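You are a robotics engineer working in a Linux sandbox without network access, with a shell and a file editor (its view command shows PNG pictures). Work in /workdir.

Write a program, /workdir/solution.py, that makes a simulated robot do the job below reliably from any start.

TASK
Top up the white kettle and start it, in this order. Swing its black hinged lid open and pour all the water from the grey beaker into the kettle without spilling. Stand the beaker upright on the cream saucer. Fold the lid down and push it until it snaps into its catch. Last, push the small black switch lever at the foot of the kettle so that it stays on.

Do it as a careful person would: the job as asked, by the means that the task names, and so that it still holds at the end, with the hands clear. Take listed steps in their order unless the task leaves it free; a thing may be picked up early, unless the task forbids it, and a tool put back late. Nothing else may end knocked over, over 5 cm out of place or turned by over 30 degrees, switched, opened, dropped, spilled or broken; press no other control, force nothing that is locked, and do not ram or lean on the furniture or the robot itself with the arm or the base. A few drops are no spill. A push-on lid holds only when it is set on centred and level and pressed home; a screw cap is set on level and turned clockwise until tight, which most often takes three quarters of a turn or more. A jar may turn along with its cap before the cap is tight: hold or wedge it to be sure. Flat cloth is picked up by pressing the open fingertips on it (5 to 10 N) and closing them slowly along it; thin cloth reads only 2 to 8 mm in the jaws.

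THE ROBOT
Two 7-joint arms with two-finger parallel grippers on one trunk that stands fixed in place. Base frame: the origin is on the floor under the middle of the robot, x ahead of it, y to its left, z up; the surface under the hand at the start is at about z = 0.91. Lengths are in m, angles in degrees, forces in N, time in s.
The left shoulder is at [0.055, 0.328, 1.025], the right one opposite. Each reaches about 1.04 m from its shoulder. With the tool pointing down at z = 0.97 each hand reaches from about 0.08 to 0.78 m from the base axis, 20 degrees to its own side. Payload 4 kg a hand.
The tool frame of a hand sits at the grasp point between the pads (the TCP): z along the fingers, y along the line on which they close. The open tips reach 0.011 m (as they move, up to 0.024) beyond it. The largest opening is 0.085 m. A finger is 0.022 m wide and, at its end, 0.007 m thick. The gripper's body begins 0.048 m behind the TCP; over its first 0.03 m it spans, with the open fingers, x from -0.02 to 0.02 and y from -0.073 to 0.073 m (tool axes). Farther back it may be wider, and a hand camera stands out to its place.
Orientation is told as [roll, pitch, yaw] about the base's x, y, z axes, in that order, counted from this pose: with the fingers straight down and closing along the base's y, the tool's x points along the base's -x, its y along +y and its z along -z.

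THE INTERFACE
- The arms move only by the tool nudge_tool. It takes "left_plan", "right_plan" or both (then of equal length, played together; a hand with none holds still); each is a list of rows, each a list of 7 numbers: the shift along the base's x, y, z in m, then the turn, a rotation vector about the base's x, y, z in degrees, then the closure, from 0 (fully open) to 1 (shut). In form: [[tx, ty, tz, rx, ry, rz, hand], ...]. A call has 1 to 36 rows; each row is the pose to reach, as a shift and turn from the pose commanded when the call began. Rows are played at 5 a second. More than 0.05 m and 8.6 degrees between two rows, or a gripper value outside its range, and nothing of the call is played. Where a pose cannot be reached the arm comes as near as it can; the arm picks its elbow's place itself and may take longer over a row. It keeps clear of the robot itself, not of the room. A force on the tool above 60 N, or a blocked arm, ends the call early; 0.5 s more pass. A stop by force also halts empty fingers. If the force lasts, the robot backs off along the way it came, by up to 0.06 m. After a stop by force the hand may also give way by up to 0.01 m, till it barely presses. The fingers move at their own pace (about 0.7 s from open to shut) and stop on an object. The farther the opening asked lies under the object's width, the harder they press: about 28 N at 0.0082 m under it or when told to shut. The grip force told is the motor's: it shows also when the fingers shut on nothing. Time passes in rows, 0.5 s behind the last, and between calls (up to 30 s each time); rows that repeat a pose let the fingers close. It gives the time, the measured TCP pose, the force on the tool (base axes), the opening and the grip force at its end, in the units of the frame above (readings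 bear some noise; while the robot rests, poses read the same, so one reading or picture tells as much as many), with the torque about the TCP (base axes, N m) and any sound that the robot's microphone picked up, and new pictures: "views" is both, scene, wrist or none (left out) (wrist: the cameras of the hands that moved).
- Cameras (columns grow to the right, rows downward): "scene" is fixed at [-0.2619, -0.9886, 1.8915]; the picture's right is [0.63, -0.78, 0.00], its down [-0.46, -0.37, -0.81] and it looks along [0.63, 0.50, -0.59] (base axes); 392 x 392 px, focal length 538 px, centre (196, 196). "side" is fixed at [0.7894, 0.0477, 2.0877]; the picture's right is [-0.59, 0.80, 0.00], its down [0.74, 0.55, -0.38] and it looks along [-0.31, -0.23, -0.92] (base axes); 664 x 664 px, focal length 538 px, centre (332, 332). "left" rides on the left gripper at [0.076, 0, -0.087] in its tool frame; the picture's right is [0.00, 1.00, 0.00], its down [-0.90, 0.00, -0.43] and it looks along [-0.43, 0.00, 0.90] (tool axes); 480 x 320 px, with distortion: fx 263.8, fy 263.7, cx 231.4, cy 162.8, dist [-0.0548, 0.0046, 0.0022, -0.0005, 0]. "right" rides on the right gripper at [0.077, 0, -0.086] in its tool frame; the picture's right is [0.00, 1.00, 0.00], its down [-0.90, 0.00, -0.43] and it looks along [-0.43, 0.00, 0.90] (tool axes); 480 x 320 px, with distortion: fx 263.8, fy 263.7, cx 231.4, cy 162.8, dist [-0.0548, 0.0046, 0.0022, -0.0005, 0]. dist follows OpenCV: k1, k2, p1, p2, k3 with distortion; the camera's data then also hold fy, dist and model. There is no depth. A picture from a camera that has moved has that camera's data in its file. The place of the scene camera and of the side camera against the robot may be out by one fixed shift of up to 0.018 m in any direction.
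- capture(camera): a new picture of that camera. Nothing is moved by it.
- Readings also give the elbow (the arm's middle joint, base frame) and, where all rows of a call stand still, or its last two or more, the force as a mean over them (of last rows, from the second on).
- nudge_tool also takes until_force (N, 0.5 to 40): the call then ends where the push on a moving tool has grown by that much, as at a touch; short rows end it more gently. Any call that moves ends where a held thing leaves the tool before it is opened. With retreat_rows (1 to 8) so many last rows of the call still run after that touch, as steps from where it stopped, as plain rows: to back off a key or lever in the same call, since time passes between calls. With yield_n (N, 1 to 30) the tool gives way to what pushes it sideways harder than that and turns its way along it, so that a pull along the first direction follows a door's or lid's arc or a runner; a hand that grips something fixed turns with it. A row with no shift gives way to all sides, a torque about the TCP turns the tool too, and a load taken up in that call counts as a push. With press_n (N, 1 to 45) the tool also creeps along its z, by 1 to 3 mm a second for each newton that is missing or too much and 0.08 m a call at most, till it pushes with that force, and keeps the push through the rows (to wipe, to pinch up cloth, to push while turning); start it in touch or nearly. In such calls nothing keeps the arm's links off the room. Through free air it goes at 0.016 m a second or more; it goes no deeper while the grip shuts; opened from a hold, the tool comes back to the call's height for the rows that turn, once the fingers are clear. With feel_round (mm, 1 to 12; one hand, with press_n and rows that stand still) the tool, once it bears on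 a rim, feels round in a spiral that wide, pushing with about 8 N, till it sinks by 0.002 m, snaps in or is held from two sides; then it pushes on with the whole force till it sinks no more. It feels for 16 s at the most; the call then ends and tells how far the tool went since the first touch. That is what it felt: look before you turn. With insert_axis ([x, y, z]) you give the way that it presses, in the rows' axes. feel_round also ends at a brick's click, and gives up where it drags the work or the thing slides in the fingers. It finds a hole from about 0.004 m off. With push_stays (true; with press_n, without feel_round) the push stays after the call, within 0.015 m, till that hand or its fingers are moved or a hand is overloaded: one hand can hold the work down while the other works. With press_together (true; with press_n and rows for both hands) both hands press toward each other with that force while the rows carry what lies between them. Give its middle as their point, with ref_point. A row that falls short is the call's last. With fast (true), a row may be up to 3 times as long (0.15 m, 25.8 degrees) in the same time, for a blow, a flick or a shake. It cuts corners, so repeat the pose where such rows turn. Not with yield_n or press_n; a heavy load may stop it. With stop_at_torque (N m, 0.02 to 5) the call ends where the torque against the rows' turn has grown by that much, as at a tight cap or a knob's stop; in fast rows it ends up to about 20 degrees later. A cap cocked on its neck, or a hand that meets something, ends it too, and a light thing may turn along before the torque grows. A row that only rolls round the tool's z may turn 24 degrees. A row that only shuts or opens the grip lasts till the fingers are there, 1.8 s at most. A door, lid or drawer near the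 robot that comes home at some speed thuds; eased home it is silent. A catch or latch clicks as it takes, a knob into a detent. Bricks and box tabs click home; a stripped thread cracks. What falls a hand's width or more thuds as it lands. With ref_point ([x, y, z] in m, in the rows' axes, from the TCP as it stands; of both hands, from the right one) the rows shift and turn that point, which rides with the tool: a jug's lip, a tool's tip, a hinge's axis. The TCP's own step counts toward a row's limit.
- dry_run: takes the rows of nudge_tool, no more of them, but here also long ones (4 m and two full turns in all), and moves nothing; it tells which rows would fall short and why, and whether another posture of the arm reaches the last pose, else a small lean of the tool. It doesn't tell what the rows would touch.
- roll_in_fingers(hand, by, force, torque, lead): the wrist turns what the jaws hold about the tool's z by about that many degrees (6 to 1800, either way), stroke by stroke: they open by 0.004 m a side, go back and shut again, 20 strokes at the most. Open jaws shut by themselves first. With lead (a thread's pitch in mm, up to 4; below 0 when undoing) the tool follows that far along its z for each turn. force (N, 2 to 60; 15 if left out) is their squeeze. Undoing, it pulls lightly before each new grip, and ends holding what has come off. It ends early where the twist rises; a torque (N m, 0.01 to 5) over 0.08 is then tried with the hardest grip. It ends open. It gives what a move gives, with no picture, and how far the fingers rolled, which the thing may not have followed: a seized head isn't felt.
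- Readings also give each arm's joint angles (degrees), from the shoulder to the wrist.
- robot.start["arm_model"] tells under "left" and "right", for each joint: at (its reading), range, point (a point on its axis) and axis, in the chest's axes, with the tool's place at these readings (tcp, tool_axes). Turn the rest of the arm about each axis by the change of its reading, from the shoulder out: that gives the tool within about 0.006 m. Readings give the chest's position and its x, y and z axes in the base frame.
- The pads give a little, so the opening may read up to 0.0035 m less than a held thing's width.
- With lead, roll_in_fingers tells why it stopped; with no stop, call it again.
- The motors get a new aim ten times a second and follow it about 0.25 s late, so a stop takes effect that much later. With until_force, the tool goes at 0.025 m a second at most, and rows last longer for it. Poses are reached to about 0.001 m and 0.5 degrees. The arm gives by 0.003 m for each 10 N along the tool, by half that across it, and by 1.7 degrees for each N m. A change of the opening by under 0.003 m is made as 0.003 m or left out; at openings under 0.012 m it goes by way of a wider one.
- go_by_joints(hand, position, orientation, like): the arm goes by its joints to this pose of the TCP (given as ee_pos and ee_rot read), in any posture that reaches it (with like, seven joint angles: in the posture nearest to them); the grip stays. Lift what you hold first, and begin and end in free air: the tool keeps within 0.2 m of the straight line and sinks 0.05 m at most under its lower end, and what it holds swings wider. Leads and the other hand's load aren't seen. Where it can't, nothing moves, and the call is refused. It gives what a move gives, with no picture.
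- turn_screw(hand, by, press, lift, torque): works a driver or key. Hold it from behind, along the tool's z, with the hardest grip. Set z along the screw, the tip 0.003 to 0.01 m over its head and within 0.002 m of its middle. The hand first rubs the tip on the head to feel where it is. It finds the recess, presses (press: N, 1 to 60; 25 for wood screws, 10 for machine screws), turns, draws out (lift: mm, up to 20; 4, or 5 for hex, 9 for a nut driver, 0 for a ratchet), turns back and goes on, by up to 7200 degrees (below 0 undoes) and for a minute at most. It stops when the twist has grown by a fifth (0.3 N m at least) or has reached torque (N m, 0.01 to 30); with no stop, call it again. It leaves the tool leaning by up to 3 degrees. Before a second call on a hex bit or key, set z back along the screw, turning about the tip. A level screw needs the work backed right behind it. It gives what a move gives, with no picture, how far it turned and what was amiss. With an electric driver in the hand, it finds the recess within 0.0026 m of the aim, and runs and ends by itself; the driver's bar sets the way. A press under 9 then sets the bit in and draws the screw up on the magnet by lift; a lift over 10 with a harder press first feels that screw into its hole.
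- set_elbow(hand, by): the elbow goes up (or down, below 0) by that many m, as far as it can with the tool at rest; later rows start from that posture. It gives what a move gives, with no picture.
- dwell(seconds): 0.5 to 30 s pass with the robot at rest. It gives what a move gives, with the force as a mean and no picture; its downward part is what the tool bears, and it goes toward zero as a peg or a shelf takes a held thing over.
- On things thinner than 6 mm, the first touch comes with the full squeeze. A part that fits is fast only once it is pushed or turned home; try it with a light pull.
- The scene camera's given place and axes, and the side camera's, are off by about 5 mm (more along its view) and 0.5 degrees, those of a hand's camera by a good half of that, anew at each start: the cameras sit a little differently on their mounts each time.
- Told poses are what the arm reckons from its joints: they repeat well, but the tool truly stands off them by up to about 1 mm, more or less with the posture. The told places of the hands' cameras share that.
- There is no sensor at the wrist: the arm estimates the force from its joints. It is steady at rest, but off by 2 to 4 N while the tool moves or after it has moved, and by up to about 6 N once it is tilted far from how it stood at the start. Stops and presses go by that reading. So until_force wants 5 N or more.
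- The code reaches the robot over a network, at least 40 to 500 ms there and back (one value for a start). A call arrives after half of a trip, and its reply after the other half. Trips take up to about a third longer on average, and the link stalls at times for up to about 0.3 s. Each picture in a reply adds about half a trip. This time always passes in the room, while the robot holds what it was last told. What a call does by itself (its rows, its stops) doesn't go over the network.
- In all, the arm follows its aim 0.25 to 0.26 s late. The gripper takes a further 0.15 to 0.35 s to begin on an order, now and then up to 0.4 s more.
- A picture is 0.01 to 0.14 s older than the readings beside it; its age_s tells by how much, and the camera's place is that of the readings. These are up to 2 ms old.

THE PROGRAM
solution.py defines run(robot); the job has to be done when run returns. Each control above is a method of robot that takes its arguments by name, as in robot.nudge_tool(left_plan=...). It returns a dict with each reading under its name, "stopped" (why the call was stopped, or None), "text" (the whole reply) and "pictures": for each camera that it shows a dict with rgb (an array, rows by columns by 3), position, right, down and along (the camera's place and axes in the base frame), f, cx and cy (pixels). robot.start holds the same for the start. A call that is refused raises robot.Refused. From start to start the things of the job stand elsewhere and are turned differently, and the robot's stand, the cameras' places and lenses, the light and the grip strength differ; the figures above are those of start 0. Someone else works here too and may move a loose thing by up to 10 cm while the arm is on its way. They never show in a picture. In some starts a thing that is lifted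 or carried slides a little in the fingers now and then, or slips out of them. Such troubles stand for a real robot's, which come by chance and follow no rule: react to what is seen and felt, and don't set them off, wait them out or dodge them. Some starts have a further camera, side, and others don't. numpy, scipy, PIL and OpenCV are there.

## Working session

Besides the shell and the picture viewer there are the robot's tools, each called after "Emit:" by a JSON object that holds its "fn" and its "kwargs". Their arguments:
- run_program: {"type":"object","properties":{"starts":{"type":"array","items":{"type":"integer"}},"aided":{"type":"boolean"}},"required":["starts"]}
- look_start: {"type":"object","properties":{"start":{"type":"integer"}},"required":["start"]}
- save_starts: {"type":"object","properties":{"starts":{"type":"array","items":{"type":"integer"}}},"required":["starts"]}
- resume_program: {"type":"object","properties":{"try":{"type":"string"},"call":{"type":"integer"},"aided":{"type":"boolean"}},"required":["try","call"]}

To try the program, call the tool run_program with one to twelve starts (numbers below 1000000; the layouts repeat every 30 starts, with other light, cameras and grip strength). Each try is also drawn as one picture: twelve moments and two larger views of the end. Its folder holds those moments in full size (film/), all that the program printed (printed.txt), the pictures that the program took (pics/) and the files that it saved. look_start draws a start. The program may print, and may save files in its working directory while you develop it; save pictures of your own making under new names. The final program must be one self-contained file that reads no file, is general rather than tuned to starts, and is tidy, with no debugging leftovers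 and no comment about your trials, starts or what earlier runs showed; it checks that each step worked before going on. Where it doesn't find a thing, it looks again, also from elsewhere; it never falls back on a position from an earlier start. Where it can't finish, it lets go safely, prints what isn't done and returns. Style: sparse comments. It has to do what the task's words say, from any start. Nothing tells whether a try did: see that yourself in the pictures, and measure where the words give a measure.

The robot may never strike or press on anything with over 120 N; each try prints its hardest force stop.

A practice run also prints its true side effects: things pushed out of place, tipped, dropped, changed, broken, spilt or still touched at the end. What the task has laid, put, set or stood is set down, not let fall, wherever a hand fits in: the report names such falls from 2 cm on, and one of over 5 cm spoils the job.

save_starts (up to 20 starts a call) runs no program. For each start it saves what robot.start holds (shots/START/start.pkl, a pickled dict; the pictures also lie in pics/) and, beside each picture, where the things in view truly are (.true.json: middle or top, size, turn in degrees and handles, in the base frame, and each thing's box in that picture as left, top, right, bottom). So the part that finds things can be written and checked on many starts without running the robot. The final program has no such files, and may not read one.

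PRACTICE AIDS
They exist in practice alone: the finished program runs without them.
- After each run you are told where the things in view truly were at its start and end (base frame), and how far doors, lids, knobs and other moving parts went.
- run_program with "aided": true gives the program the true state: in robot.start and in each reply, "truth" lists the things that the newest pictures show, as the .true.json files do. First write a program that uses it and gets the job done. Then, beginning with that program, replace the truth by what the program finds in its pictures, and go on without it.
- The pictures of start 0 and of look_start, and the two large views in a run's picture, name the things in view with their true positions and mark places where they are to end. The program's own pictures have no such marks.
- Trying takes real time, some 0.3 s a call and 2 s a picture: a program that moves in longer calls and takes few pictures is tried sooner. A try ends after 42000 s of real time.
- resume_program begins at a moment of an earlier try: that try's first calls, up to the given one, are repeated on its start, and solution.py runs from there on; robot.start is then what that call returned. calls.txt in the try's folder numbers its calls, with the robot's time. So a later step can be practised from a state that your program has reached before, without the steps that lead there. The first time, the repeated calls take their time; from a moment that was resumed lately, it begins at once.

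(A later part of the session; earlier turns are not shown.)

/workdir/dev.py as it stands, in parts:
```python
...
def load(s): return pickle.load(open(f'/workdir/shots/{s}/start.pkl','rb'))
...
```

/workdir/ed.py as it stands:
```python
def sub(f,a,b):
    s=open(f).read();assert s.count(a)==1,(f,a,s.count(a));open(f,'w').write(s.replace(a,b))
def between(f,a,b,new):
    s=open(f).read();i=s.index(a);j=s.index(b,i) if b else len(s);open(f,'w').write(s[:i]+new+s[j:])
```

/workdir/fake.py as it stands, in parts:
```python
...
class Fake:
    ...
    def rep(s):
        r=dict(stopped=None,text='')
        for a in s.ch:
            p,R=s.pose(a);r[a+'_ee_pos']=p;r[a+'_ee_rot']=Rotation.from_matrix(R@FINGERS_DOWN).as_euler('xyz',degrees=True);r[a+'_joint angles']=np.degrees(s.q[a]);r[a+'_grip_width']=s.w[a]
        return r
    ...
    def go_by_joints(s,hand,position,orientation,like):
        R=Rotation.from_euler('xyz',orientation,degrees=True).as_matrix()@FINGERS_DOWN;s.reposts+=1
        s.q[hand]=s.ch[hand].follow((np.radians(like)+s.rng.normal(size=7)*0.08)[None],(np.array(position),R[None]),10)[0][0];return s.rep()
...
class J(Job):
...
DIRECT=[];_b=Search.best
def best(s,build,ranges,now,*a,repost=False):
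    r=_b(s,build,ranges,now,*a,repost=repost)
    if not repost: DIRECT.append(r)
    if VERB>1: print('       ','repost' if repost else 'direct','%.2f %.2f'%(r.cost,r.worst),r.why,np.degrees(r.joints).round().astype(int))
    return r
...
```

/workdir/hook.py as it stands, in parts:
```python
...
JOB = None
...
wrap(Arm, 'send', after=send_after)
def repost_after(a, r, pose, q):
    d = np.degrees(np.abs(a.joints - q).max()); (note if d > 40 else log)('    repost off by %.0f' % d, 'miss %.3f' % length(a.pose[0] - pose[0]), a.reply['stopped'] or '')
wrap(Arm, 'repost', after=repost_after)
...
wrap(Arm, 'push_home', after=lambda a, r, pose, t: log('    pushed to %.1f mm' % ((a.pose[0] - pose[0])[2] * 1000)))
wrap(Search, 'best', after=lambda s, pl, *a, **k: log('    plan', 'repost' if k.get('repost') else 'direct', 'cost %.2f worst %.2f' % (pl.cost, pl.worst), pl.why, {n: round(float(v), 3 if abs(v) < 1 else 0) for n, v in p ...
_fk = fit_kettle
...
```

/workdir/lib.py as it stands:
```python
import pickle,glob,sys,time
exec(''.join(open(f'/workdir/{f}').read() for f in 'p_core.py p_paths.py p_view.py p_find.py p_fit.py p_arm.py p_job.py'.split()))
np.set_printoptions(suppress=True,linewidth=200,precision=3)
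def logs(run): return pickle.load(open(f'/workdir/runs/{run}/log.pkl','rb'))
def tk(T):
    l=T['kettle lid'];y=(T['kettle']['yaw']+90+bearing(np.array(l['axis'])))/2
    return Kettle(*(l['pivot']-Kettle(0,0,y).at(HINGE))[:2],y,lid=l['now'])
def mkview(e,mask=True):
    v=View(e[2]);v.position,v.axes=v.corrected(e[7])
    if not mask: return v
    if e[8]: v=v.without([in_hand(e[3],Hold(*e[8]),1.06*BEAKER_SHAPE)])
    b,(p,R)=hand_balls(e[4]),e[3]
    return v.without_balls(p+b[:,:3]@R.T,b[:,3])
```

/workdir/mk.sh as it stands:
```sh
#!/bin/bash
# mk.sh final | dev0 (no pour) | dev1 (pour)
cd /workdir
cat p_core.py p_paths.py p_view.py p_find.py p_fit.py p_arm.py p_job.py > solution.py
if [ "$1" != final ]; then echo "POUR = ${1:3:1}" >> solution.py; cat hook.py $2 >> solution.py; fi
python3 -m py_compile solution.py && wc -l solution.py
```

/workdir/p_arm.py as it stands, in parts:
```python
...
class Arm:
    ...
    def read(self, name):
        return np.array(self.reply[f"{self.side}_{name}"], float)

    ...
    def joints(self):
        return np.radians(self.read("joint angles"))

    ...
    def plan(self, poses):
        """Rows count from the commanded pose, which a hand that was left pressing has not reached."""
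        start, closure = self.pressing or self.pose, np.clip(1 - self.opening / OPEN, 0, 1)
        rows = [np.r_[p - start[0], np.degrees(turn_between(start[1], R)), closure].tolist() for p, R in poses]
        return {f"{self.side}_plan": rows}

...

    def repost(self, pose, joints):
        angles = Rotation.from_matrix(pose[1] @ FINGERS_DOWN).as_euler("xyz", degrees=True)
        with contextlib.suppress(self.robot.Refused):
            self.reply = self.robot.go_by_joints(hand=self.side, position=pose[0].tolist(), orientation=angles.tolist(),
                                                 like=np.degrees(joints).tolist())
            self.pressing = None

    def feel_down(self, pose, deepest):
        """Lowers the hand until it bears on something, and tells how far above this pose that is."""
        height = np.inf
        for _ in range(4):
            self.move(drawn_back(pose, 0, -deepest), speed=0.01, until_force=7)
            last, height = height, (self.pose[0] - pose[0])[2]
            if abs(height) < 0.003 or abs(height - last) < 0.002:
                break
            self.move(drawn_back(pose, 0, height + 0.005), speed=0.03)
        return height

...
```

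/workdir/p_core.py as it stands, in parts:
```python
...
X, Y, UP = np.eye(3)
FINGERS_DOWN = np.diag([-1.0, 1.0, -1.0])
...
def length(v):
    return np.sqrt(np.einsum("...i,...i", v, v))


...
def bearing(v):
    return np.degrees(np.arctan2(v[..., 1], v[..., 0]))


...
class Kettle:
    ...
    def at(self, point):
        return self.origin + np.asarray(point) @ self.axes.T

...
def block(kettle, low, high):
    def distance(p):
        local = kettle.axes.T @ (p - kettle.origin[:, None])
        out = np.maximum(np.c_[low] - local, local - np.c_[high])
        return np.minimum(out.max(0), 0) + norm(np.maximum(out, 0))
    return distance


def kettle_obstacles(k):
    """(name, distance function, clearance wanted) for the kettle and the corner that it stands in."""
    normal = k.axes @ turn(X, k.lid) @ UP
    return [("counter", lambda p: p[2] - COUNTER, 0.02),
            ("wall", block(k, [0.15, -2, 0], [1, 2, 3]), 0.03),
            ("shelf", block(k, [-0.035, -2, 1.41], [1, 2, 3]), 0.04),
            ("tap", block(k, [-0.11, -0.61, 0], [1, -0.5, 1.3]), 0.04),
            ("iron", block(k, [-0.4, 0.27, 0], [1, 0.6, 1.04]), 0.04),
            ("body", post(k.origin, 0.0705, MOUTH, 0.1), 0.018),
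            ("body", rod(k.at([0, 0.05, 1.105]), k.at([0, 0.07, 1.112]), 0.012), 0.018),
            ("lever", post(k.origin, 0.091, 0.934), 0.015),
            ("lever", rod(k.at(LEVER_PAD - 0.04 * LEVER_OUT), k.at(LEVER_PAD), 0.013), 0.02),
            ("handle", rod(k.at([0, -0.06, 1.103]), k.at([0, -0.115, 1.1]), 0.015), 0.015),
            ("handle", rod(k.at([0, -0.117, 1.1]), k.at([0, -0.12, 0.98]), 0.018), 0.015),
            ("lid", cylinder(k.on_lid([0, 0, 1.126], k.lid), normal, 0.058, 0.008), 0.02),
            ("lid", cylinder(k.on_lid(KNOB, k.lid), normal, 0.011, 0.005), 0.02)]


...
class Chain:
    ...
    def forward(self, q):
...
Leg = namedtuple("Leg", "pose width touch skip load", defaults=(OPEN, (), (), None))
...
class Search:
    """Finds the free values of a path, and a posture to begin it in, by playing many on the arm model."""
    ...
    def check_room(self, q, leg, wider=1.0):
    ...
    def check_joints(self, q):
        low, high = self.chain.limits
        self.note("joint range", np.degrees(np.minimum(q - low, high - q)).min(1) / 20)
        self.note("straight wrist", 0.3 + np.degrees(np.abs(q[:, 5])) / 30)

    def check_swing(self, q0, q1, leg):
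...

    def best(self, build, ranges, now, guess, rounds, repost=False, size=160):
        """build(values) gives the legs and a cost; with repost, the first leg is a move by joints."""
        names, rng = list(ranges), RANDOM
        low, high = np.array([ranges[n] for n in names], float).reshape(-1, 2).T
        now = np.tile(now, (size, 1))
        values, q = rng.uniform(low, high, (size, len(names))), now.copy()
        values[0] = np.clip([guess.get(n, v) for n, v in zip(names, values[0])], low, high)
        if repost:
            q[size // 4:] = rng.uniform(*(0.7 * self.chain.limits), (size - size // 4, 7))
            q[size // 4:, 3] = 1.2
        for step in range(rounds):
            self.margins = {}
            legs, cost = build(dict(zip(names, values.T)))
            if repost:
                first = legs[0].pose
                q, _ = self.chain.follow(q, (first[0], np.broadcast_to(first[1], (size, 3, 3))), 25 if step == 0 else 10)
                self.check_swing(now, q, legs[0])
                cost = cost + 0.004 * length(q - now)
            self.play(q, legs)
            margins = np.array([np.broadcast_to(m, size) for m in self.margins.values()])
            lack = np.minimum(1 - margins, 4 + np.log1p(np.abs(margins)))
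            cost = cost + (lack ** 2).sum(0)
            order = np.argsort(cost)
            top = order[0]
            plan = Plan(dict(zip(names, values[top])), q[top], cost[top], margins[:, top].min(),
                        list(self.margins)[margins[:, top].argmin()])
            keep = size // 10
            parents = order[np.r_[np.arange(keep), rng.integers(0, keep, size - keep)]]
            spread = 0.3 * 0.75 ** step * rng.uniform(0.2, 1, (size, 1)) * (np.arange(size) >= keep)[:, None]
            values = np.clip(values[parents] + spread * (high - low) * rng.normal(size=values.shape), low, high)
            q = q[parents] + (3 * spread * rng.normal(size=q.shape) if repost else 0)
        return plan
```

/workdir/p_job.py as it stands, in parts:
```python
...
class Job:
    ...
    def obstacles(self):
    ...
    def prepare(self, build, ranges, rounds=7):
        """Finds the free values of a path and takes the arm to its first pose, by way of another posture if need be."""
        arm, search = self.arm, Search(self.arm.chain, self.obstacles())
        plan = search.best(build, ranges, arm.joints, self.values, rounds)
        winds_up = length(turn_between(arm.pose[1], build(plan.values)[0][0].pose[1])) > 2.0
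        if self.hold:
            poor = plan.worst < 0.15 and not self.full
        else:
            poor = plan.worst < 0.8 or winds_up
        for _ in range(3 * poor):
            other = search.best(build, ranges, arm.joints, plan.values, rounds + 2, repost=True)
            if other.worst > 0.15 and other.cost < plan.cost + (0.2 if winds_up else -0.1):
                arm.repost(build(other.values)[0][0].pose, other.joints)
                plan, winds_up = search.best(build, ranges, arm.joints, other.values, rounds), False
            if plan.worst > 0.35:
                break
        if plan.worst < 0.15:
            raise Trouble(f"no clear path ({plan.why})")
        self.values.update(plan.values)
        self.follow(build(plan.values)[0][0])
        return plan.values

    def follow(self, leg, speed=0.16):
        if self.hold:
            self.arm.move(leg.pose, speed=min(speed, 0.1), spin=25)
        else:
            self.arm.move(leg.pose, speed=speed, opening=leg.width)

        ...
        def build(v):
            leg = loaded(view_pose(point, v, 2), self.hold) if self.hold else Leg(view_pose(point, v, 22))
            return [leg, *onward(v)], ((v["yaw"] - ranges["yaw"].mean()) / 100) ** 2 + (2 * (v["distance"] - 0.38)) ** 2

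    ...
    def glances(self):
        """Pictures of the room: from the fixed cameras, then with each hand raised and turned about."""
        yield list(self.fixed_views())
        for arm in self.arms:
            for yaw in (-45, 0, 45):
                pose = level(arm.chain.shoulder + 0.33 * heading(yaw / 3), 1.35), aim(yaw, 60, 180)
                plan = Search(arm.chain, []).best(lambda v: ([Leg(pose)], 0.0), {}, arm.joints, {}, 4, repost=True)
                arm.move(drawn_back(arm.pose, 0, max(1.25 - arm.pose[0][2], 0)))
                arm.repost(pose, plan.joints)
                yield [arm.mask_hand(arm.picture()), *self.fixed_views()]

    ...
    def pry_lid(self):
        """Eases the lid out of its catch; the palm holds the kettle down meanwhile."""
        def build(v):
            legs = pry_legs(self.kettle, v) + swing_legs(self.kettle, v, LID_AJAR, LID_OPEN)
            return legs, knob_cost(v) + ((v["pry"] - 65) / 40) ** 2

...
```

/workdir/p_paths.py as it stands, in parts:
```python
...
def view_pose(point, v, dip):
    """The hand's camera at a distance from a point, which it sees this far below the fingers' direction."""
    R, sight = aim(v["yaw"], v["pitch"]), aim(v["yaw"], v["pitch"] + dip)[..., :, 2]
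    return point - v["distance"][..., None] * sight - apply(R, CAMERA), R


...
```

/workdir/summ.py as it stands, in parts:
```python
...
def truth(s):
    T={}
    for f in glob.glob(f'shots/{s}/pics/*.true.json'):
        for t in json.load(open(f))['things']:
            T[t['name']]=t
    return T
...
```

```bash
cd /workdir; grep -v "send\|pic \|share" runs/033_start77/out.txt | cut -c1-200; cat fake.py; cat fk.sh; sed -n 30,60p p_fit.py
```

```text
   0.0 == locate_kettle
   0.0 == visit
   0.0     plan direct cost 0.05 worst 0.77 joint range {'yaw': -6.0, 'pitch': 30.0, 'distance': 0.383} [113 -38  63  93  34 104 133]
   0.0     plan repost cost 0.01 worst 1.00 other arm {'yaw': -5.0, 'pitch': 30.0, 'distance': 0.383} [141 -59  68  81 104  71 -47]
  11.2     repost off by 3 miss 0.000 
  11.2     plan direct cost 0.00 worst 1.00 reach {'yaw': -4.0, 'pitch': 30.0, 'distance': 0.38} [140 -57  71  81 102  69 -48]
  12.7     survey beaker None None saucer None bottle [ 0.054 -0.216]
  12.7     plan direct cost 63.77 worst -47.34 reach {'pry': 35.0, 'yaw': -17.0, 'pitch': 15.0} [141 -57  72  81 103  69 -50]
  12.7     plan repost cost 6.34 worst -1.15 swing {'pry': 39.0, 'yaw': 15.0, 'pitch': 15.0} [ 58  36  65  85  22   8 -56]
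  12.7     plan repost cost 6.35 worst -1.20 swing {'pry': 38.0, 'yaw': 14.0, 'pitch': 15.0} [ 57  35  63  86  25   7 -59]
  12.7     plan repost cost 6.34 worst -1.15 swing {'pry': 39.0, 'yaw': 15.0, 'pitch': 15.0} [ 58  36  64  85  22   7 -56]
  12.7 !! TROUBLE no clear path (reach) @ open_lid/approach/prepare
  12.7 == back_off
  28.2 == locate_kettle
  28.2 == visit
  28.2     plan direct cost 0.00 worst 1.00 reach {'yaw': -4.0, 'pitch': 30.0, 'distance': 0.38} [139 -46  64  72  92  77 -42]
  30.4     survey beaker None None saucer None bottle [ 0.054 -0.216]
  30.4     plan direct cost 63.96 worst -47.93 reach {'pry': 35.0, 'yaw': -17.0, 'pitch': 15.0} [140 -56  71  84 102  70 -52]
  30.4     plan repost cost 4.94 worst -0.92 swing {'pry': 35.0, 'yaw': -12.0, 'pitch': 24.0} [ 31  30  61  77 -82  44  66]
  30.4     plan repost cost 5.25 worst -0.93 swing {'pry': 39.0, 'yaw': 15.0, 'pitch': 15.0} [ 57  36  64  85  24   7 -58]
  30.4     plan repost cost 5.35 worst -0.97 swing {'pry': 39.0, 'yaw': 12.0, 'pitch': 15.0} [ 55  33  61  88  30   4 -60]
  30.4 !! TROUBLE no clear path (reach) @ open_lid/approach/prepare
  30.4 == back_off
  45.2 == locate_kettle
  45.2 == visit
  45.2     plan direct cost 0.00 worst 1.00 reach {'yaw': -4.0, 'pitch': 30.0, 'distance': 0.38} [138 -46  62  74  92  78 -44]
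  47.4     survey beaker None None saucer None bottle [ 0.054 -0.216]
  47.4     plan direct cost 63.86 worst -47.61 reach {'pry': 35.0, 'yaw': -17.0, 'pitch': 15.0} [140 -56  71  84 103  70 -52]
  47.4     plan repost cost 5.31 worst -0.97 swing {'pry': 39.0, 'yaw': 15.0, 'pitch': 15.0} [ 57  36  64  85  25   8 -59]
  47.4     plan repost cost 5.29 worst -0.93 swing {'pry': 39.0, 'yaw': 14.0, 'pitch': 15.0} [ 57  36  64  86  24   7 -58]
  47.4     plan repost cost 5.32 worst -0.94 swing {'pry': 38.0, 'yaw': 12.0, 'pitch': 15.0} [ 56  34  62  87  28   4 -59]
  47.4 !! TROUBLE no clear path (reach) @ open_lid/approach/prepare
  47.4 == back_off
  62.1 == locate_kettle
  62.1 == visit
  62.1     plan direct cost 0.00 worst 1.00 reach {'yaw': -4.0, 'pitch': 30.0, 'distance': 0.38} [137 -46  63  74  91  78 -44]
  64.3     survey beaker [-0.3 -1.6] z 1.0049 tilt 0.0 saucer None bottle [ 0.05  -0.212]
  64.3     plan direct cost 63.96 worst -47.91 reach {'pry': 35.0, 'yaw': -18.0, 'pitch': 15.0} [140 -56  71  84 102  70 -52]
  64.3     plan repost cost 2.01 worst -0.11 swing {'pry': 39.0, 'yaw': 18.0, 'pitch': 21.0} [ 60  51  92  73 -53  33   0]
  64.3     plan repost cost 2.03 worst -0.13 swing {'pry': 38.0, 'yaw': 17.0, 'pitch': 21.0} [ 59  48  88  73 -49  31   0]
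  64.3     plan repost cost 2.01 worst -0.11 swing {'pry': 38.0, 'yaw': 17.0, 'pitch': 21.0} [ 60  50  91  73 -52  32   1]
  64.3 !! TROUBLE no clear path (reach) @ open_lid/approach/prepare
  64.3 == back_off
  79.7 == locate_kettle
  79.7 == visit
  79.7     plan direct cost 0.00 worst 1.00 reach {'yaw': -4.0, 'pitch': 30.0, 'distance': 0.38} [137 -46  62  74  92  78 -44]
  81.9     survey beaker [-0.2 -1.2] z 1.0048 tilt 0.0 saucer None bottle [ 0.05  -0.212]
  81.9     plan direct cost 63.83 worst -47.51 reach {'pry': 35.0, 'yaw': -18.0, 'pitch': 15.0} [140 -56  71  84 102  69 -52]
  81.9     plan repost cost 2.00 worst -0.11 swing {'pry': 38.0, 'yaw': 18.0, 'pitch': 21.0} [ 60  50  90  74 -50  31  -1]
  81.9     plan repost cost 2.00 worst -0.09 swing {'pry': 39.0, 'yaw': 18.0, 'pitch': 20.0} [ 60  50  90  75 -50  30   0]
  81.9     plan repost cost 1.99 worst -0.08 swing {'pry': 39.0, 'yaw': 17.0, 'pitch': 20.0} [ 60  50  90  74 -52  31   1]
  81.9 !! TROUBLE no clear path (reach) @ open_lid/approach/prepare
  81.9 == back_off
  97.0 == locate_kettle
  97.0 == visit
  97.0     plan direct cost 0.00 worst 1.00 reach {'yaw': -4.0, 'pitch': 30.0, 'distance': 0.38} [137 -46  62  75  92  78 -44]
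  99.2     survey beaker [-0.2 -1.2] z 1.0048 tilt 0.0 saucer None bottle [ 0.054 -0.216]
  99.2     plan direct cost 63.82 worst -47.47 reach {'pry': 35.0, 'yaw': -18.0, 'pitch': 15.0} [140 -56  72  83 102  70 -52]
  99.2     plan repost cost 2.10 worst -0.18 swing {'pry': 38.0, 'yaw': 17.0, 'pitch': 22.0} [ 59  49  89  72 -49  33  -1]
  99.2     plan repost cost 2.05 worst -0.12 swing {'pry': 39.0, 'yaw': 18.0, 'pitch': 21.0} [ 60  51  91  74 -53  32   1]
  99.2     plan repost cost 2.05 worst -0.10 swing {'pry': 39.0, 'yaw': 18.0, 'pitch': 20.0} [ 61  52  92  74 -54  31   1]
  99.2 !! TROUBLE no clear path (reach) @ open_lid/approach/prepare
  99.2 == back_off
"""kinematic replay of the job with true places: python3 fake.py seed starts..."""
import sys,time,os
SRC=os.environ.get('SRC','.')
exec(''.join(open(f'{SRC}/{f}').read() for f in 'p_core.py p_paths.py p_view.py p_find.py p_fit.py p_arm.py p_job.py'.split()))
from dev import load,truth
np.set_printoptions(suppress=True,linewidth=200,precision=2)
VERB=int(os.environ.get('VERB',0))
class Fake:
    class Refused(Exception): pass
    def __init__(s,st): s.start=st;s.ch={a:Chain(st,a) for a in('left','right')};s.q={a:s.ch[a].rest.copy() for a in s.ch};s.w={a:OPEN for a in s.ch};s.reposts=0;s.rng=np.random.default_rng(1)
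    def pose(s,a): p,R=s.ch[a].forward(s.q[a][None])[:2];return p[0],R[0]
    def rep(s):
        r=dict(stopped=None,text='')
        for a in s.ch:
            p,R=s.pose(a);r[a+'_ee_pos']=p;r[a+'_ee_rot']=Rotation.from_matrix(R@FINGERS_DOWN).as_euler('xyz',degrees=True);r[a+'_joint angles']=np.degrees(s.q[a]);r[a+'_grip_width']=s.w[a]
        return r
    def nudge_tool(s,left_plan=None,right_plan=None,**o):
        a='left' if left_plan else 'right';rows=np.array(left_plan or right_plan);p,R=s.pose(a);assert len(rows)<=36
        d=np.diff(np.r_[rows[:1]*0,rows],axis=0);assert length(d[:,:3]).max()<=0.05
        for r in rows: s.q[a]=s.ch[a].follow(s.q[a][None],(p+r[:3],(turn(r[3:6],1.0)@R)[None]),4)[0][0]
        s.w[a]=OPEN*(1-rows[-1,6]) or (0.0235 if JOB.phase=='lid' else 0.0716)
        return s.rep()
    def go_by_joints(s,hand,position,orientation,like):
        R=Rotation.from_euler('xyz',orientation,degrees=True).as_matrix()@FINGERS_DOWN;s.reposts+=1
        s.q[hand]=s.ch[hand].follow((np.radians(like)+s.rng.normal(size=7)*0.08)[None],(np.array(position),R[None]),10)[0][0];return s.rep()
    def dwell(s,seconds): return s.rep()
    def dry_run(s,**k): return dict(text='')
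class J(Job):
    phase='lid';seen=False
    def look(s): return True
    def check_kettle(s): pass
    def see_lid(s):
        if s.arm.clicks: s.kettle.lid=0.
    def survey(s,v):
        s.bottle=s.K.at([.05,-.217,0])
        if s.seen and v:
            s.saucer=s.S
            if not s.hold: s.beaker=s.B
    def kettle_guesses(s): yield s.kettle or s.K
    def fixed_views(s): return []
    def locate(s,*a): s.seen=True;s.phase='beaker';Job.locate(s,*a)
    def set_down(s,spot,*a): Job.set_down(s,spot,*a);s.B=s.beaker
    def pry_lid(s): Job.pry_lid(s);s.kettle.lid=3.
    def shut_lid(s): s.phase='lid';Job.shut_lid(s)
    def prepare(s,*a,**k):
        n=s.robot.reposts
        try: return Job.prepare(s,*a,**k)
        finally:
            f=sys._getframe(1);name=f.f_code.co_name if f.f_code.co_name!='approach' else f.f_back.f_code.co_name
            s.rec.append((name,DIRECT[-1],s.robot.reposts-n))
            if VERB: print('   ',name,'cost %.2f worst %.2f'%(DIRECT[-1].cost,DIRECT[-1].worst),DIRECT[-1].why,{k:round(float(v),3 if abs(v)<1 else 0) for k,v in DIRECT[-1].values.items()},np.degrees(s.arm.joints).round().astype(int),'repost'*(s.robot.reposts-n))
saucer_is_under=lambda *a:True;Arm.picture=lambda a:None;J.mask_beaker=lambda *a:None
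measure_kettle=lambda v,g:g;water_line=lambda *a:0;lamp_is_lit=lambda *a:True
def fd(a,pose,d): a.move(pose);return 0.
def ph(a,pose,t): a.move(pose);a.clicks+=1
Arm.feel_down=fd;Arm.push_home=ph
DIRECT=[];_b=Search.best
def best(s,build,ranges,now,*a,repost=False):
    r=_b(s,build,ranges,now,*a,repost=repost)
    if not repost: DIRECT.append(r)
    if VERB>1: print('       ','repost' if repost else 'direct','%.2f %.2f'%(r.cost,r.worst),r.why,np.degrees(r.joints).round().astype(int))
    return r
Search.best=best
def _ti(s,*a): Exception.__init__(s,*a);JOB.tr.append(a[0])
Trouble.__init__=_ti
def one(n,seed):
    global JOB,RANDOM
    RANDOM=np.random.default_rng(seed*100+n);st=load(n);T=truth(n);f=Fake(st);f.start={**st,**f.rep()};JOB=j=J(f);j.rec=[];j.tr=[];l=T['kettle lid'];t0=time.time()
    j.K=Kettle(*l['centre'][:2],bearing(np.array(l['axis'])));b=level(T['ceramic beaker']['centre'],COUNTER+BEAKER_HEIGHT);j.S=level(T['saucer']['centre'],SAUCER_WELL)
    if seed>=100:
        rng=np.random.default_rng(seed*100+n)
        while True:
            db,ds=[rng.uniform(.05,.1)*heading(rng.uniform(0,360))*(seed%2==i) for i in(0,1)];lb,ls=(b+db-j.K.origin)@j.K.axes,(j.S+ds-j.K.origin)@j.K.axes
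            if length(level(lb-ls,0))>.12 and length(level(lb,0))>.17 and length(level(ls,0))>.2 and -.41<lb[0]<0 and -.3<lb[1]<.07 and -.38<ls[0] and -.27<ls[1]<.06 and length(level(lb-[.06,-.217,0],0))>.09: break
        b=b+db;j.S=j.S+ds
    j.B=Beaker(b,UP)
    ok=all(not j.attempt(s) for s in(j.open_lid,j.pour,j.stand_beaker,j.shut_lid,j.switch_on))
    print(n,'OK' if ok else 'FAIL','t%.0f'%(time.time()-t0),'rep',f.reposts,' '.join(f"{a[:5]}:{p.worst:.2f}{p.why[:5].replace(' ','') if p.worst<.5 else ''}"+(f"({p.values['pry']:.0f})" if 'pry' in p.values else '') for a,p,r in j.rec if p.worst<.7 or a in('pry_lid','fetch_beaker','pour')),*j.tr,flush=True)
if __name__=='__main__':
    for n in map(int,sys.argv[2:]): one(n,int(sys.argv[1]))
#!/bin/bash
export OMP_NUM_THREADS=1 OPENBLAS_NUM_THREADS=1
python3 fake.py $1 $(seq 0 2 29) > f_a.txt 2>&1 &
python3 fake.py $1 $(seq 1 2 29) > f_b.txt 2>&1; wait; sort -n f_a.txt f_b.txt | cut -c1-200

def lathe(*profile, count=40):
    return np.concatenate([ring(radius, z, count) for radius, z in profile])


def box(*spans):
    return np.stack(np.meshgrid(*spans), -1).reshape(-1, len(spans))


def kettle_shapes():
    """Convex parts: the white body, its mouth, the lid and its knob, and the other black ones."""
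    mouth = np.r_[lathe((0.055, 1.1205), (0.055, 1.1215)), [[0, 0.076, 1.121]]]
    lid = lathe((0.0536, 1.1194), (0.058, 1.122), (0.058, 1.127), (0.039, 1.1317), (0.015, 1.1333))
    lid[:, 1] = np.minimum(lid[:, 1], 0.0421)
    ball = 0.011 * lathe(*heading(np.arange(-90.0, 91, 30))[:, :2], count=12)
    along_lever = turn(UP, bearing(LEVER_OUT)).T
    return [lathe((0.0794, BODY_FOOT), (0.0712, 1.03), (0.0605, 1.12)), mouth, lid,
            KNOB + lathe((0.011, -0.0038), (0.011, 0.0034), count=16),
            lathe((0.0887, 0.9103), (0.0887, 0.9316)), lathe((0.079, 0.926), (0.0794, BODY_FOOT)),
            box((0.096, 0.125), (-0.012, 0.012), (0.9466, 0.9502)) @ along_lever,
            box((0.076, 0.096), (-0.0046, 0.0046), (0.945, 0.951)) @ along_lever,
            box((-0.014, 0.014), (-0.064, -0.056), (1.116, 1.1275)),
            *[np.r_[a + ball, b + ball] for a, b in zip(HANDLE, HANDLE[1:])]]


KETTLE_SHAPES, LID_PARTS = kettle_shapes(), (2, 3)


def kettle_parts(kettle):
    return [kettle.on_lid(s, kettle.lid) if i in LID_PARTS else kettle.at(s) for i, s in enumerate(KETTLE_SHAPES)]
```

```bash
cd /workdir; export OMP_NUM_THREADS=1 OPENBLAS_NUM_THREADS=1; python3 - <<'EOF'
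from ed import *
sub('p_core.py','''    def best(self, build, ranges, now, guess, rounds, repost=False, size=160):
        """build(values) gives the legs and a cost; with repost, the first leg is a move by joints."""''','''    def best(self, build, ranges, now, guess, rounds, hops=0, size=160):
        """build(values) gives the legs and a cost; with hops, the first leg is made of so many moves by joints."""''')
sub('p_core.py','''        if repost:
            q[size // 4:]''','''        if hops:
            q[size // 4:]''')
sub('p_core.py','''            if repost:
                first''','''            if hops:
                first''')
sub('p_core.py','''                self.check_swing(now, q, legs[0])
''','''                stops = np.linspace(now, q, hops + 1)
                for begin, end in zip(stops, stops[1:]):
                    self.check_swing(begin, end, legs[0])
''')
sub('p_core.py','if repost else 0)','if hops else 0)')
between('p_arm.py','    def repost(self, pose, joints):','    def feel_down','''    def repost(self, joints, hops=1):
        """Goes to another posture by the joints, as far as the robot accepts that."""
        stops = np.linspace(self.joints, joints, hops + 1)[1:]
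        with contextlib.suppress(self.robot.Refused):
            for q, p, R in zip(stops, *self.chain.forward(stops)[:2]):
                angles = Rotation.from_matrix(R @ FINGERS_DOWN).as_euler("xyz", degrees=True)
                self.reply = self.robot.go_by_joints(hand=self.side, position=p.tolist(), orientation=angles.tolist(),
                                                     like=np.degrees(q).tolist())
                self.pressing = None

''')
sub('p_job.py','''        for _ in range(3 * poor):
            other = search.best(build, ranges, arm.joints, plan.values, rounds + 2, repost=True)
            if other.worst > 0.15 and other.cost < plan.cost + (0.2 if winds_up else -0.1):
                arm.repost(build(other.values)[0][0].pose, other.joints)
''','''        for hops in (1, 2, 2) if poor else ():
            other = search.best(build, ranges, arm.joints, plan.values, rounds + 2, hops)
            if other.worst > 0.15 and other.cost < plan.cost + (0.2 if winds_up else -0.1):
                arm.repost(other.joints, hops)
''')
sub('p_job.py','{}, 4, repost=True)','{}, 4, hops=1)')
sub('p_job.py','arm.repost(pose, plan.joints)','arm.repost(plan.joints)')
sub('hook.py','''def repost_after(a, r, pose, q):
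    d = np.degrees(np.abs(a.joints - q).max()); (note if d > 40 else log)('    repost off by %.0f' % d, 'miss %.3f' % length(a.pose[0] - pose[0]), a.reply['stopped'] or '')''','''def repost_after(a, r, q, hops=1):
    d = np.degrees(np.abs(a.joints - q).max()); (note if d > 40 or hops > 1 else log)('    repost', hops, 'off by %.0f' % d, 'miss %.3f' % length(a.pose[0] - a.chain.forward(q[None])[0][0]), a.reply['stopped'] or '')''')
sub('hook.py',"'repost' if k.get('repost') else 'direct'","'repost %d' % a[5] if len(a) > 5 else 'direct'")
sub('fake.py','''def best(s,build,ranges,now,*a,repost=False):
    r=_b(s,build,ranges,now,*a,repost=repost)
''','''def best(s,build,ranges,now,guess,rounds,hops=0):
    r=_b(s,build,ranges,now,guess,rounds,hops);repost=hops
''')
sub('fake.py',"'repost' if repost else 'direct','%.2f %.2f'","'repost%d'%hops if repost else 'direct','%.2f %.2f'")
EOF
grep -n "def between" -A8 ed.py; sed -n '/def repost/,/def push_home/p' p_arm.py | head -30
cat > stress.py <<'EOF'
"""from random postures at the first view pose: can the pry be planned? python3 stress.py seed n layouts..."""
import sys
src=open('fake.py').read().split("if __name__")[0]; exec(src)
seed,N=int(sys.argv[1]),int(sys.argv[2])
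for n in map(int,sys.argv[3:]):
    st=load(n);T=truth(n);l=T['kettle lid'];K=Kettle(*l['centre'][:2],bearing(np.array(l['axis'])));res=[]
    rng=np.random.default_rng(seed*100+n)
    for t in range(N):
        f=Fake(st);f.start={**st,**f.rep()};JOB=j=J(f);j.rec=[];j.tr=[];j.K=j.kettle=K
        j.arm=arm=min(j.arms,key=lambda a:length(a.chain.shoulder-K.origin));j.bottle=K.at([.05,-.217,0])
        way=bearing(K.origin-arm.chain.shoulder)
        for _ in range(50):
            pose=view_pose(K.at(1.03*UP),dict(yaw=np.array(way+rng.uniform(-10,10)),pitch=np.array(rng.uniform(20,30)),distance=np.array(.38)),22)
            q=rng.uniform(*(0.7*arm.chain.limits),(40,7));q[:,3]=1.2
            q,m=arm.chain.follow(q,(pose[0],np.broadcast_to(pose[1],(40,3,3))),40)
            S=Search(arm.chain,j.obstacles());S.check_joints(q);S.check_room(q,Leg(pose));ok=(np.min(list(S.margins.values()),0)>.7)&(m<.001)
            if ok.any(): break
        f.q[arm.side]=q[ok][0];arm.reply=f.rep()
        try: j.pry_lid();res.append('%d/%.2f'%(f.reposts,DIRECT[-1].worst))
        except Trouble as e: res.append('FAIL'+str(np.degrees(q[ok][0]).round().astype(int).tolist()))
    print(n,arm.side,'pry %.0f'%j.values.get('pry',0),*res,flush=True)
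EOF
time (python3 stress.py 1 8 17 > s_a.txt 2>&1 & python3 stress.py 1 8 20 > s_b.txt 2>&1; wait); cat s_a.txt s_b.txt
```

```text
3:def between(f,a,b,new):
4-    s=open(f).read();i=s.index(a);j=s.index(b,i) if b else len(s);open(f,'w').write(s[:i]+new+s[j:])
    def repost(self, joints, hops=1):
        """Goes to another posture by the joints, as far as the robot accepts that."""
        stops = np.linspace(self.joints, joints, hops + 1)[1:]
        with contextlib.suppress(self.robot.Refused):
            for q, p, R in zip(stops, *self.chain.forward(stops)[:2]):
                angles = Rotation.from_matrix(R @ FINGERS_DOWN).as_euler("xyz", degrees=True)
                self.reply = self.robot.go_by_joints(hand=self.side, position=p.tolist(), orientation=angles.tolist(),
                                                     like=np.degrees(q).tolist())
                self.pressing = None

    def feel_down(self, pose, deepest):
        """Lowers the hand until it bears on something, and tells how far above this pose that is."""
        height = np.inf
        for _ in range(4):
            self.move(drawn_back(pose, 0, -deepest), speed=0.01, until_force=7)
            last, height = height, (self.pose[0] - pose[0])[2]
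            if abs(height) < 0.003 or abs(height - last) < 0.002:
                break
            self.move(drawn_back(pose, 0, height + 0.005), speed=0.03)
        return height

    def push_home(self, pose, travel):
17 left pry 39 0/0.80 2/0.77 1/0.81 1/0.75 2/0.79 0/0.72 0/0.69 2/0.74
20 left pry 40 1/0.71 1/0.71 0/0.71 1/0.78 1/0.81 1/0.77 1/0.78 0/0.82
real	0m44.055s
user	1m19.485s
sys	0m0.105s
```

```bash
cd /workdir; export OMP_NUM_THREADS=1 OPENBLAS_NUM_THREADS=1; python3 - <<'EOF'
import cv2,numpy as np,glob
ims=[cv2.resize(cv2.imread(p),(520,520)) for p in ['runs/033_start77/pics/000_scene.png','runs/033_start77/pics/000_side.png']]
for n in (3,8,12,20):
    g=glob.glob(f'shots/{n}/pics/*scene.png'); ims.append(cv2.resize(cv2.imread(g[0]),(520,520)))
cv2.imwrite('v/room.png',np.vstack([np.hstack(ims[:3]),np.hstack(ims[3:])]))
EOF
(timeout 560 python3 stress.py 2 5 $(seq 0 2 29) > s_a.txt 2>&1 & timeout 560 python3 stress.py 2 5 $(seq 1 2 29) > s_b.txt 2>&1; wait); sort -n s_a.txt s_b.txt
```

```text
0 right pry 54 1/0.62 1/0.87 1/0.41 0/0.46 1/0.79
1 right pry 54 1/0.86 1/0.75 1/0.78 0/0.83 1/0.86
2 right pry 57 1/0.64 1/0.71 1/0.72 1/0.87 0/0.46
3 right pry 45 0/0.75 1/0.84 1/0.89 1/0.88 1/0.56
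4 right pry 63 1/0.88 1/0.86 1/0.42 1/0.86 1/0.62
5 right pry 64 0/0.67 1/0.86 1/0.86 1/0.49 1/0.68
6 right pry 58 1/0.42 1/0.86 1/0.87 0/0.49 1/0.48
7 right pry 59 1/0.77 1/0.47 1/0.70 1/0.90 0/0.39
8 right pry 52 1/0.80 1/0.40 1/0.77 1/0.39 1/0.77
9 right pry 65 1/0.77 1/0.86 1/0.86 1/0.61 1/0.42
10 right pry 50 1/0.85 0/0.43 1/0.70 1/0.59 1/0.45
11 right pry 48 0/0.45 1/0.80 1/0.83 1/0.86 0/0.84
12 right pry 51 1/0.43 1/0.90 1/0.88 1/0.86 1/0.90
13 right pry 52 1/0.41 1/0.88 1/0.80 1/0.86 1/0.42
14 right pry 51 1/0.90 1/0.45 1/0.86 1/0.89 1/0.90
15 right pry 52 1/0.76 1/0.89 0/0.36 1/0.81 1/0.76
16 right pry 53 1/0.41 1/0.87 1/0.86 1/0.86 1/0.86
17 left pry 39 1/0.73 0/0.70 1/0.75 1/0.77 1/0.77
18 right pry 55 1/0.42 1/0.86 1/0.62 1/0.86 3/0.87
19 right pry 61 0/0.83 1/0.66 1/0.87 1/0.40 1/0.73
20 left pry 39 1/0.71 1/0.80 2/0.74 1/0.81 1/0.72
21 right pry 44 1/0.77 0/0.86 1/0.41 1/0.63 1/0.42
22 right pry 55 1/0.72 1/0.90 1/0.32 1/0.76 1/0.45
23 right pry 51 1/0.39 1/0.82 1/0.83 0/0.83 1/0.83
24 right pry 57 1/0.78 1/0.41 1/0.86 1/0.49 1/0.47
25 right pry 55 1/0.87 1/0.66 1/0.41 1/0.87 1/0.87
26 right pry 65 1/0.76 1/0.88 1/0.66 1/0.77 1/0.62
27 right pry 66 1/0.83 1/0.85 1/0.87 1/0.63 1/0.39
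28 right pry 64 1/0.83 1/0.42 1/0.41 1/0.67 1/0.42
29 right pry 48 0/0.59 1/0.74 1/0.71 1/0.59 1/0.74
```

View /workdir/v/room.png

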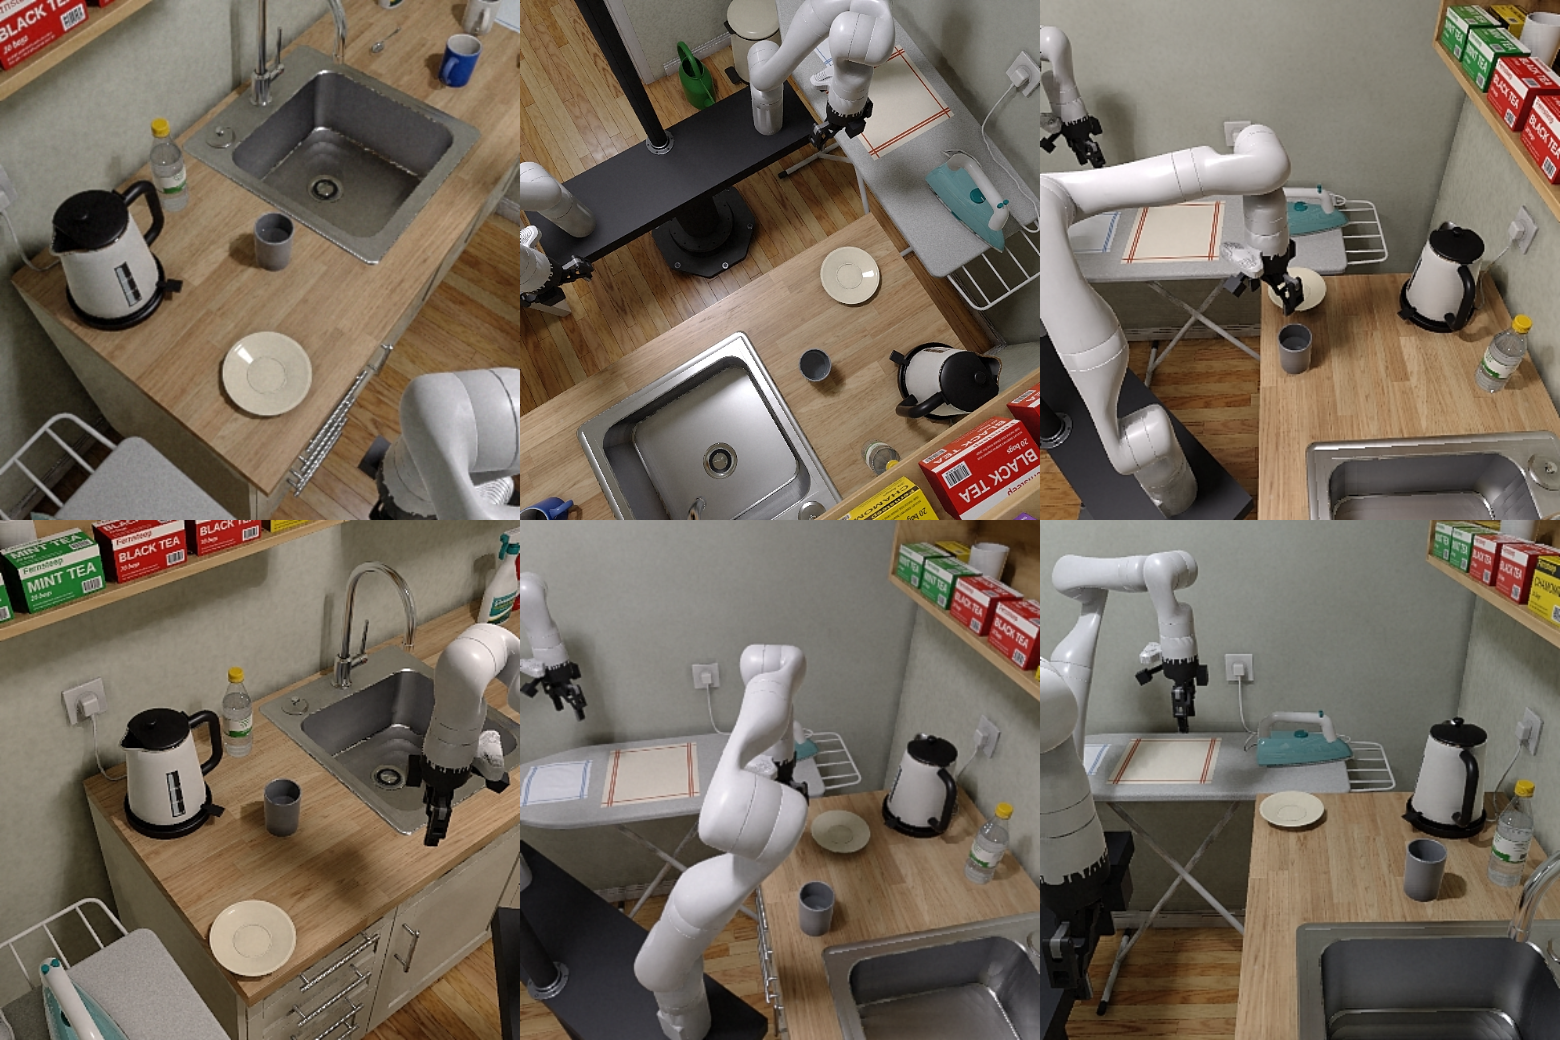

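```bash
cd /workdir; export OMP_NUM_THREADS=1; python3 - <<'EOF'
from lib import *
from dev import truth
import collections
D=collections.defaultdict(list)
for n in range(30):
    T=truth(n); l=T['kettle lid']; K=Kettle(*l['centre'][:2],bearing(np.array(l['axis'])))
    for name,t in T.items(): D[name].append(((np.array(t['centre'])-K.origin)@K.axes, t.get('size')))
    if n in (17,20,3,8,12): print(n,'robot in kettle frame',((-K.origin)@K.axes).round(2),'yaw %.0f'%K.yaw)
for name,v in D.items():
    P=np.array([p for p,s in v]); print(name,len(v),P.min(0).round(2),P.max(0).round(2),v[0][1])
EOF
```

```text
3 robot in kettle frame [-0.91 -0.16  0.  ] yaw -45
8 robot in kettle frame [-0.96 -0.26  0.  ] yaw -45
12 robot in kettle frame [-0.91 -0.16  0.  ] yaw -45
17 robot in kettle frame [-0.96 -0.26  0.  ] yaw 0
20 robot in kettle frame [-0.96 -0.26  0.  ] yaw 0
kettle lid 30 [0.   0.   1.12] [0.   0.   1.12] None
ceramic beaker 30 [-0.41 -0.27  0.96] [-0.04  0.03  0.96] [0.074, 0.072, 0.095]
kettle 30 [-0.   -0.03  1.02] [ 0.   -0.03  1.02] [0.219, 0.156, 0.196]
saucer 30 [-0.37 -0.13  0.92] [-0.18  0.06  0.92] [0.15, 0.148, 0.02]
kettle switch 30 [-0.1  -0.05  0.95] [-0.1  -0.05  0.95] None
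handkerchief 28 [-0.99  0.36  0.88] [-0.99  0.36  0.88] None
linen napkin 30 [-0.71  0.36  0.88] [-0.71  0.36  0.88] None
ironing board 30 [-0.69  0.36  0.44] [-0.69  0.36  0.44] [1.251, 0.38, 0.881]
top drawer 26 [-0.2  -0.1   0.78] [-0.19 -0.1   0.78] None
iron plug 5 [-0.51  0.57  1.08] [-0.51  0.57  1.08] [0.034, 0.036, 0.043]
iron heat dial 2 [-0.32  0.36  0.96] [-0.32  0.36  0.96] None
```

```bash
cd /workdir; export OMP_NUM_THREADS=1 OPENBLAS_NUM_THREADS=1; python3 - <<'EOF'
from ed import *
sub('p_core.py','''            ("shelf", block''','''            ("wall", block(k, [-2, 0.55, 0], [1, 2, 3]), 0.03),
            ("shelf", block''')
EOF
./mk.sh dev0 expB.py; (python3 stress.py 3 8 17 > s_a.txt 2>&1 & python3 stress.py 3 8 20 > s_b.txt 2>&1; wait); cat s_a.txt s_b.txt
```

```text
1651 solution.py
17 left pry 40 0/0.86 1/0.75 2/0.82 1/0.72 1/0.73 0/0.76 1/0.74 1/0.80
20 left pry 39 0/0.77 0/0.70 2/0.78 1/0.53 1/0.73 1/0.78 2/0.70 0/0.63
```

Emit:
{"fn": "run_program", "kwargs": {"starts": [77], "aided": true}}

```text
start 77: the program ran to its end; ended at 435 s after 197 calls; force stops 0; side effects: none; picture: runs/034_start77/film.png
truly, at the start (base frame, m): kettle lid middle [0.96, 0.265, 1.125], turned to -0.0 degrees (shut 0.0, open 82.0); ceramic beaker middle [0.776, 0.032, 0.958], turned -161.0 degrees; kettle middle [0.96, 0.237, 1.024], turned -90.0 degrees; saucer middle [0.635, 0.232, 0.92], turned -110.0 degrees; kettle switch middle [0.863, 0.213, 0.948], turned to 0.0 degrees (shut 0.0, open 14.0); linen napkin middle [0.25, 0.625, 0.88], its own corners [[0.39, 0.485, 0.88], [0.39, 0.765, 0.88], [0.11, 0.765, 0.88], [0.11, 0.485, 0.88]], 100% lying open; iron heat dial middle [0.635, 0.625, 0.958], turned to 0.0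 degrees (shut 0.0, open 270.0); ironing board middle [0.27, 0.625, 0.439], turned 180.0 degrees
truly, at the end (base frame, m): kettle lid middle [0.957, 0.269, 1.128], turned to 2.9 degrees (shut 0.0, open 82.0); ceramic beaker middle [0.776, 0.032, 0.958], turned -161.0 degrees; kettle middle [0.961, 0.242, 1.024], turned -79.0 degrees; saucer middle [0.635, 0.232, 0.92], turned -110.0 degrees; kettle switch middle [0.871, 0.2, 0.948], turned to 0.0 degrees (shut 0.0, open 14.0); tea box middle [0.974, 0.244, 1.473], turned -90.0 degrees; tea box middle [0.974, 0.102, 1.473], turned -93.0 degrees
truly, parts that move: kettle lid turns from 0 (shut) to 82 (open) degrees: -0 at the start, -0 to 11.8 on the way, 2.9 at the end; kettle switch turns from 0 (shut) to 14 (open) degrees: 0 at the start, 0 to 0 on the way, 0 at the end; iron heat dial turns from 0 (shut) to 270 (open) degrees: 0 at the start, 0 to 0 on the way, 0 at the end; top drawer slides from 0 (shut) to 475 (open) mm: 0 at the start, 0 to 0 on the way, 0 at the end
Stopped: no clear path (reach). Not done: open the lid, pour the water, stand the beaker on the saucer, shut the lid, switch the kettle on.
clock | 434.6 | real 827 |     repost 2 off by 3 miss 0.001  | reach : row 3 (row 3: joint 4 at its end (1 is at the shoulder); short by 0.004 m and 1.0 degrees) | stops so  | reach : row 4 (row 4: joint 4 at its end (1 is at the shoulder); short by 0.004 m and 1.0 degrees) | stops so  | reach : row 4 (row 4: joint 4 at its end (1 is at the shoulder); short by 0.004 m and 6.0 degrees) | stops so  | TROUBLE the arm fell short @ open_lid | reach ow 4 (row 4: joint 4, 5 at its end (1 is at the shoulder); short by 0.005 m and 1.0 degrees) | stops so  | reach : row 5 (row 5: joint 4 at its end (1 is at the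 shoulder); short by 0.002 m and 3.0 degrees) | stops so  | reach : row 3 (row 3: joint 4 at its end (1 is at the shoulder); short by 0.003 m and 2.0 degrees) | stops so  | reach ow 5 (row 5: joint 4, 5 at its end (1 is at the shoulder); short by 0.003 m and 1.0 degrees) | stops so  | reach ow 5 (row 5: joint 4, 5 at its end (1 is at the shoulder); short by 0.003 m and 1.0 degrees) | stops so  | reach : row 4 (row 4: joint 4 at its end (1 is at the shoulder); short by 0.004 m and 1.0 degrees) | stops so  | reach : row 3 (row 3: joint 4 at its end (1 is at the shoulder); short by 0.002 m and 3.0 degrees) | stops so  | TROUBLE the arm fell short @ open_lid | TROUBLE no clear path (joint range) @ open_lid/approach/prepare | TROUBLE no clear path (reach) @ open_lid/approach/prepare | TROUBLE no clear path (reach) @ open_lid/approach/prepare | TROUBLE no clear path (reach) @ open_lid/approach/prepare
```

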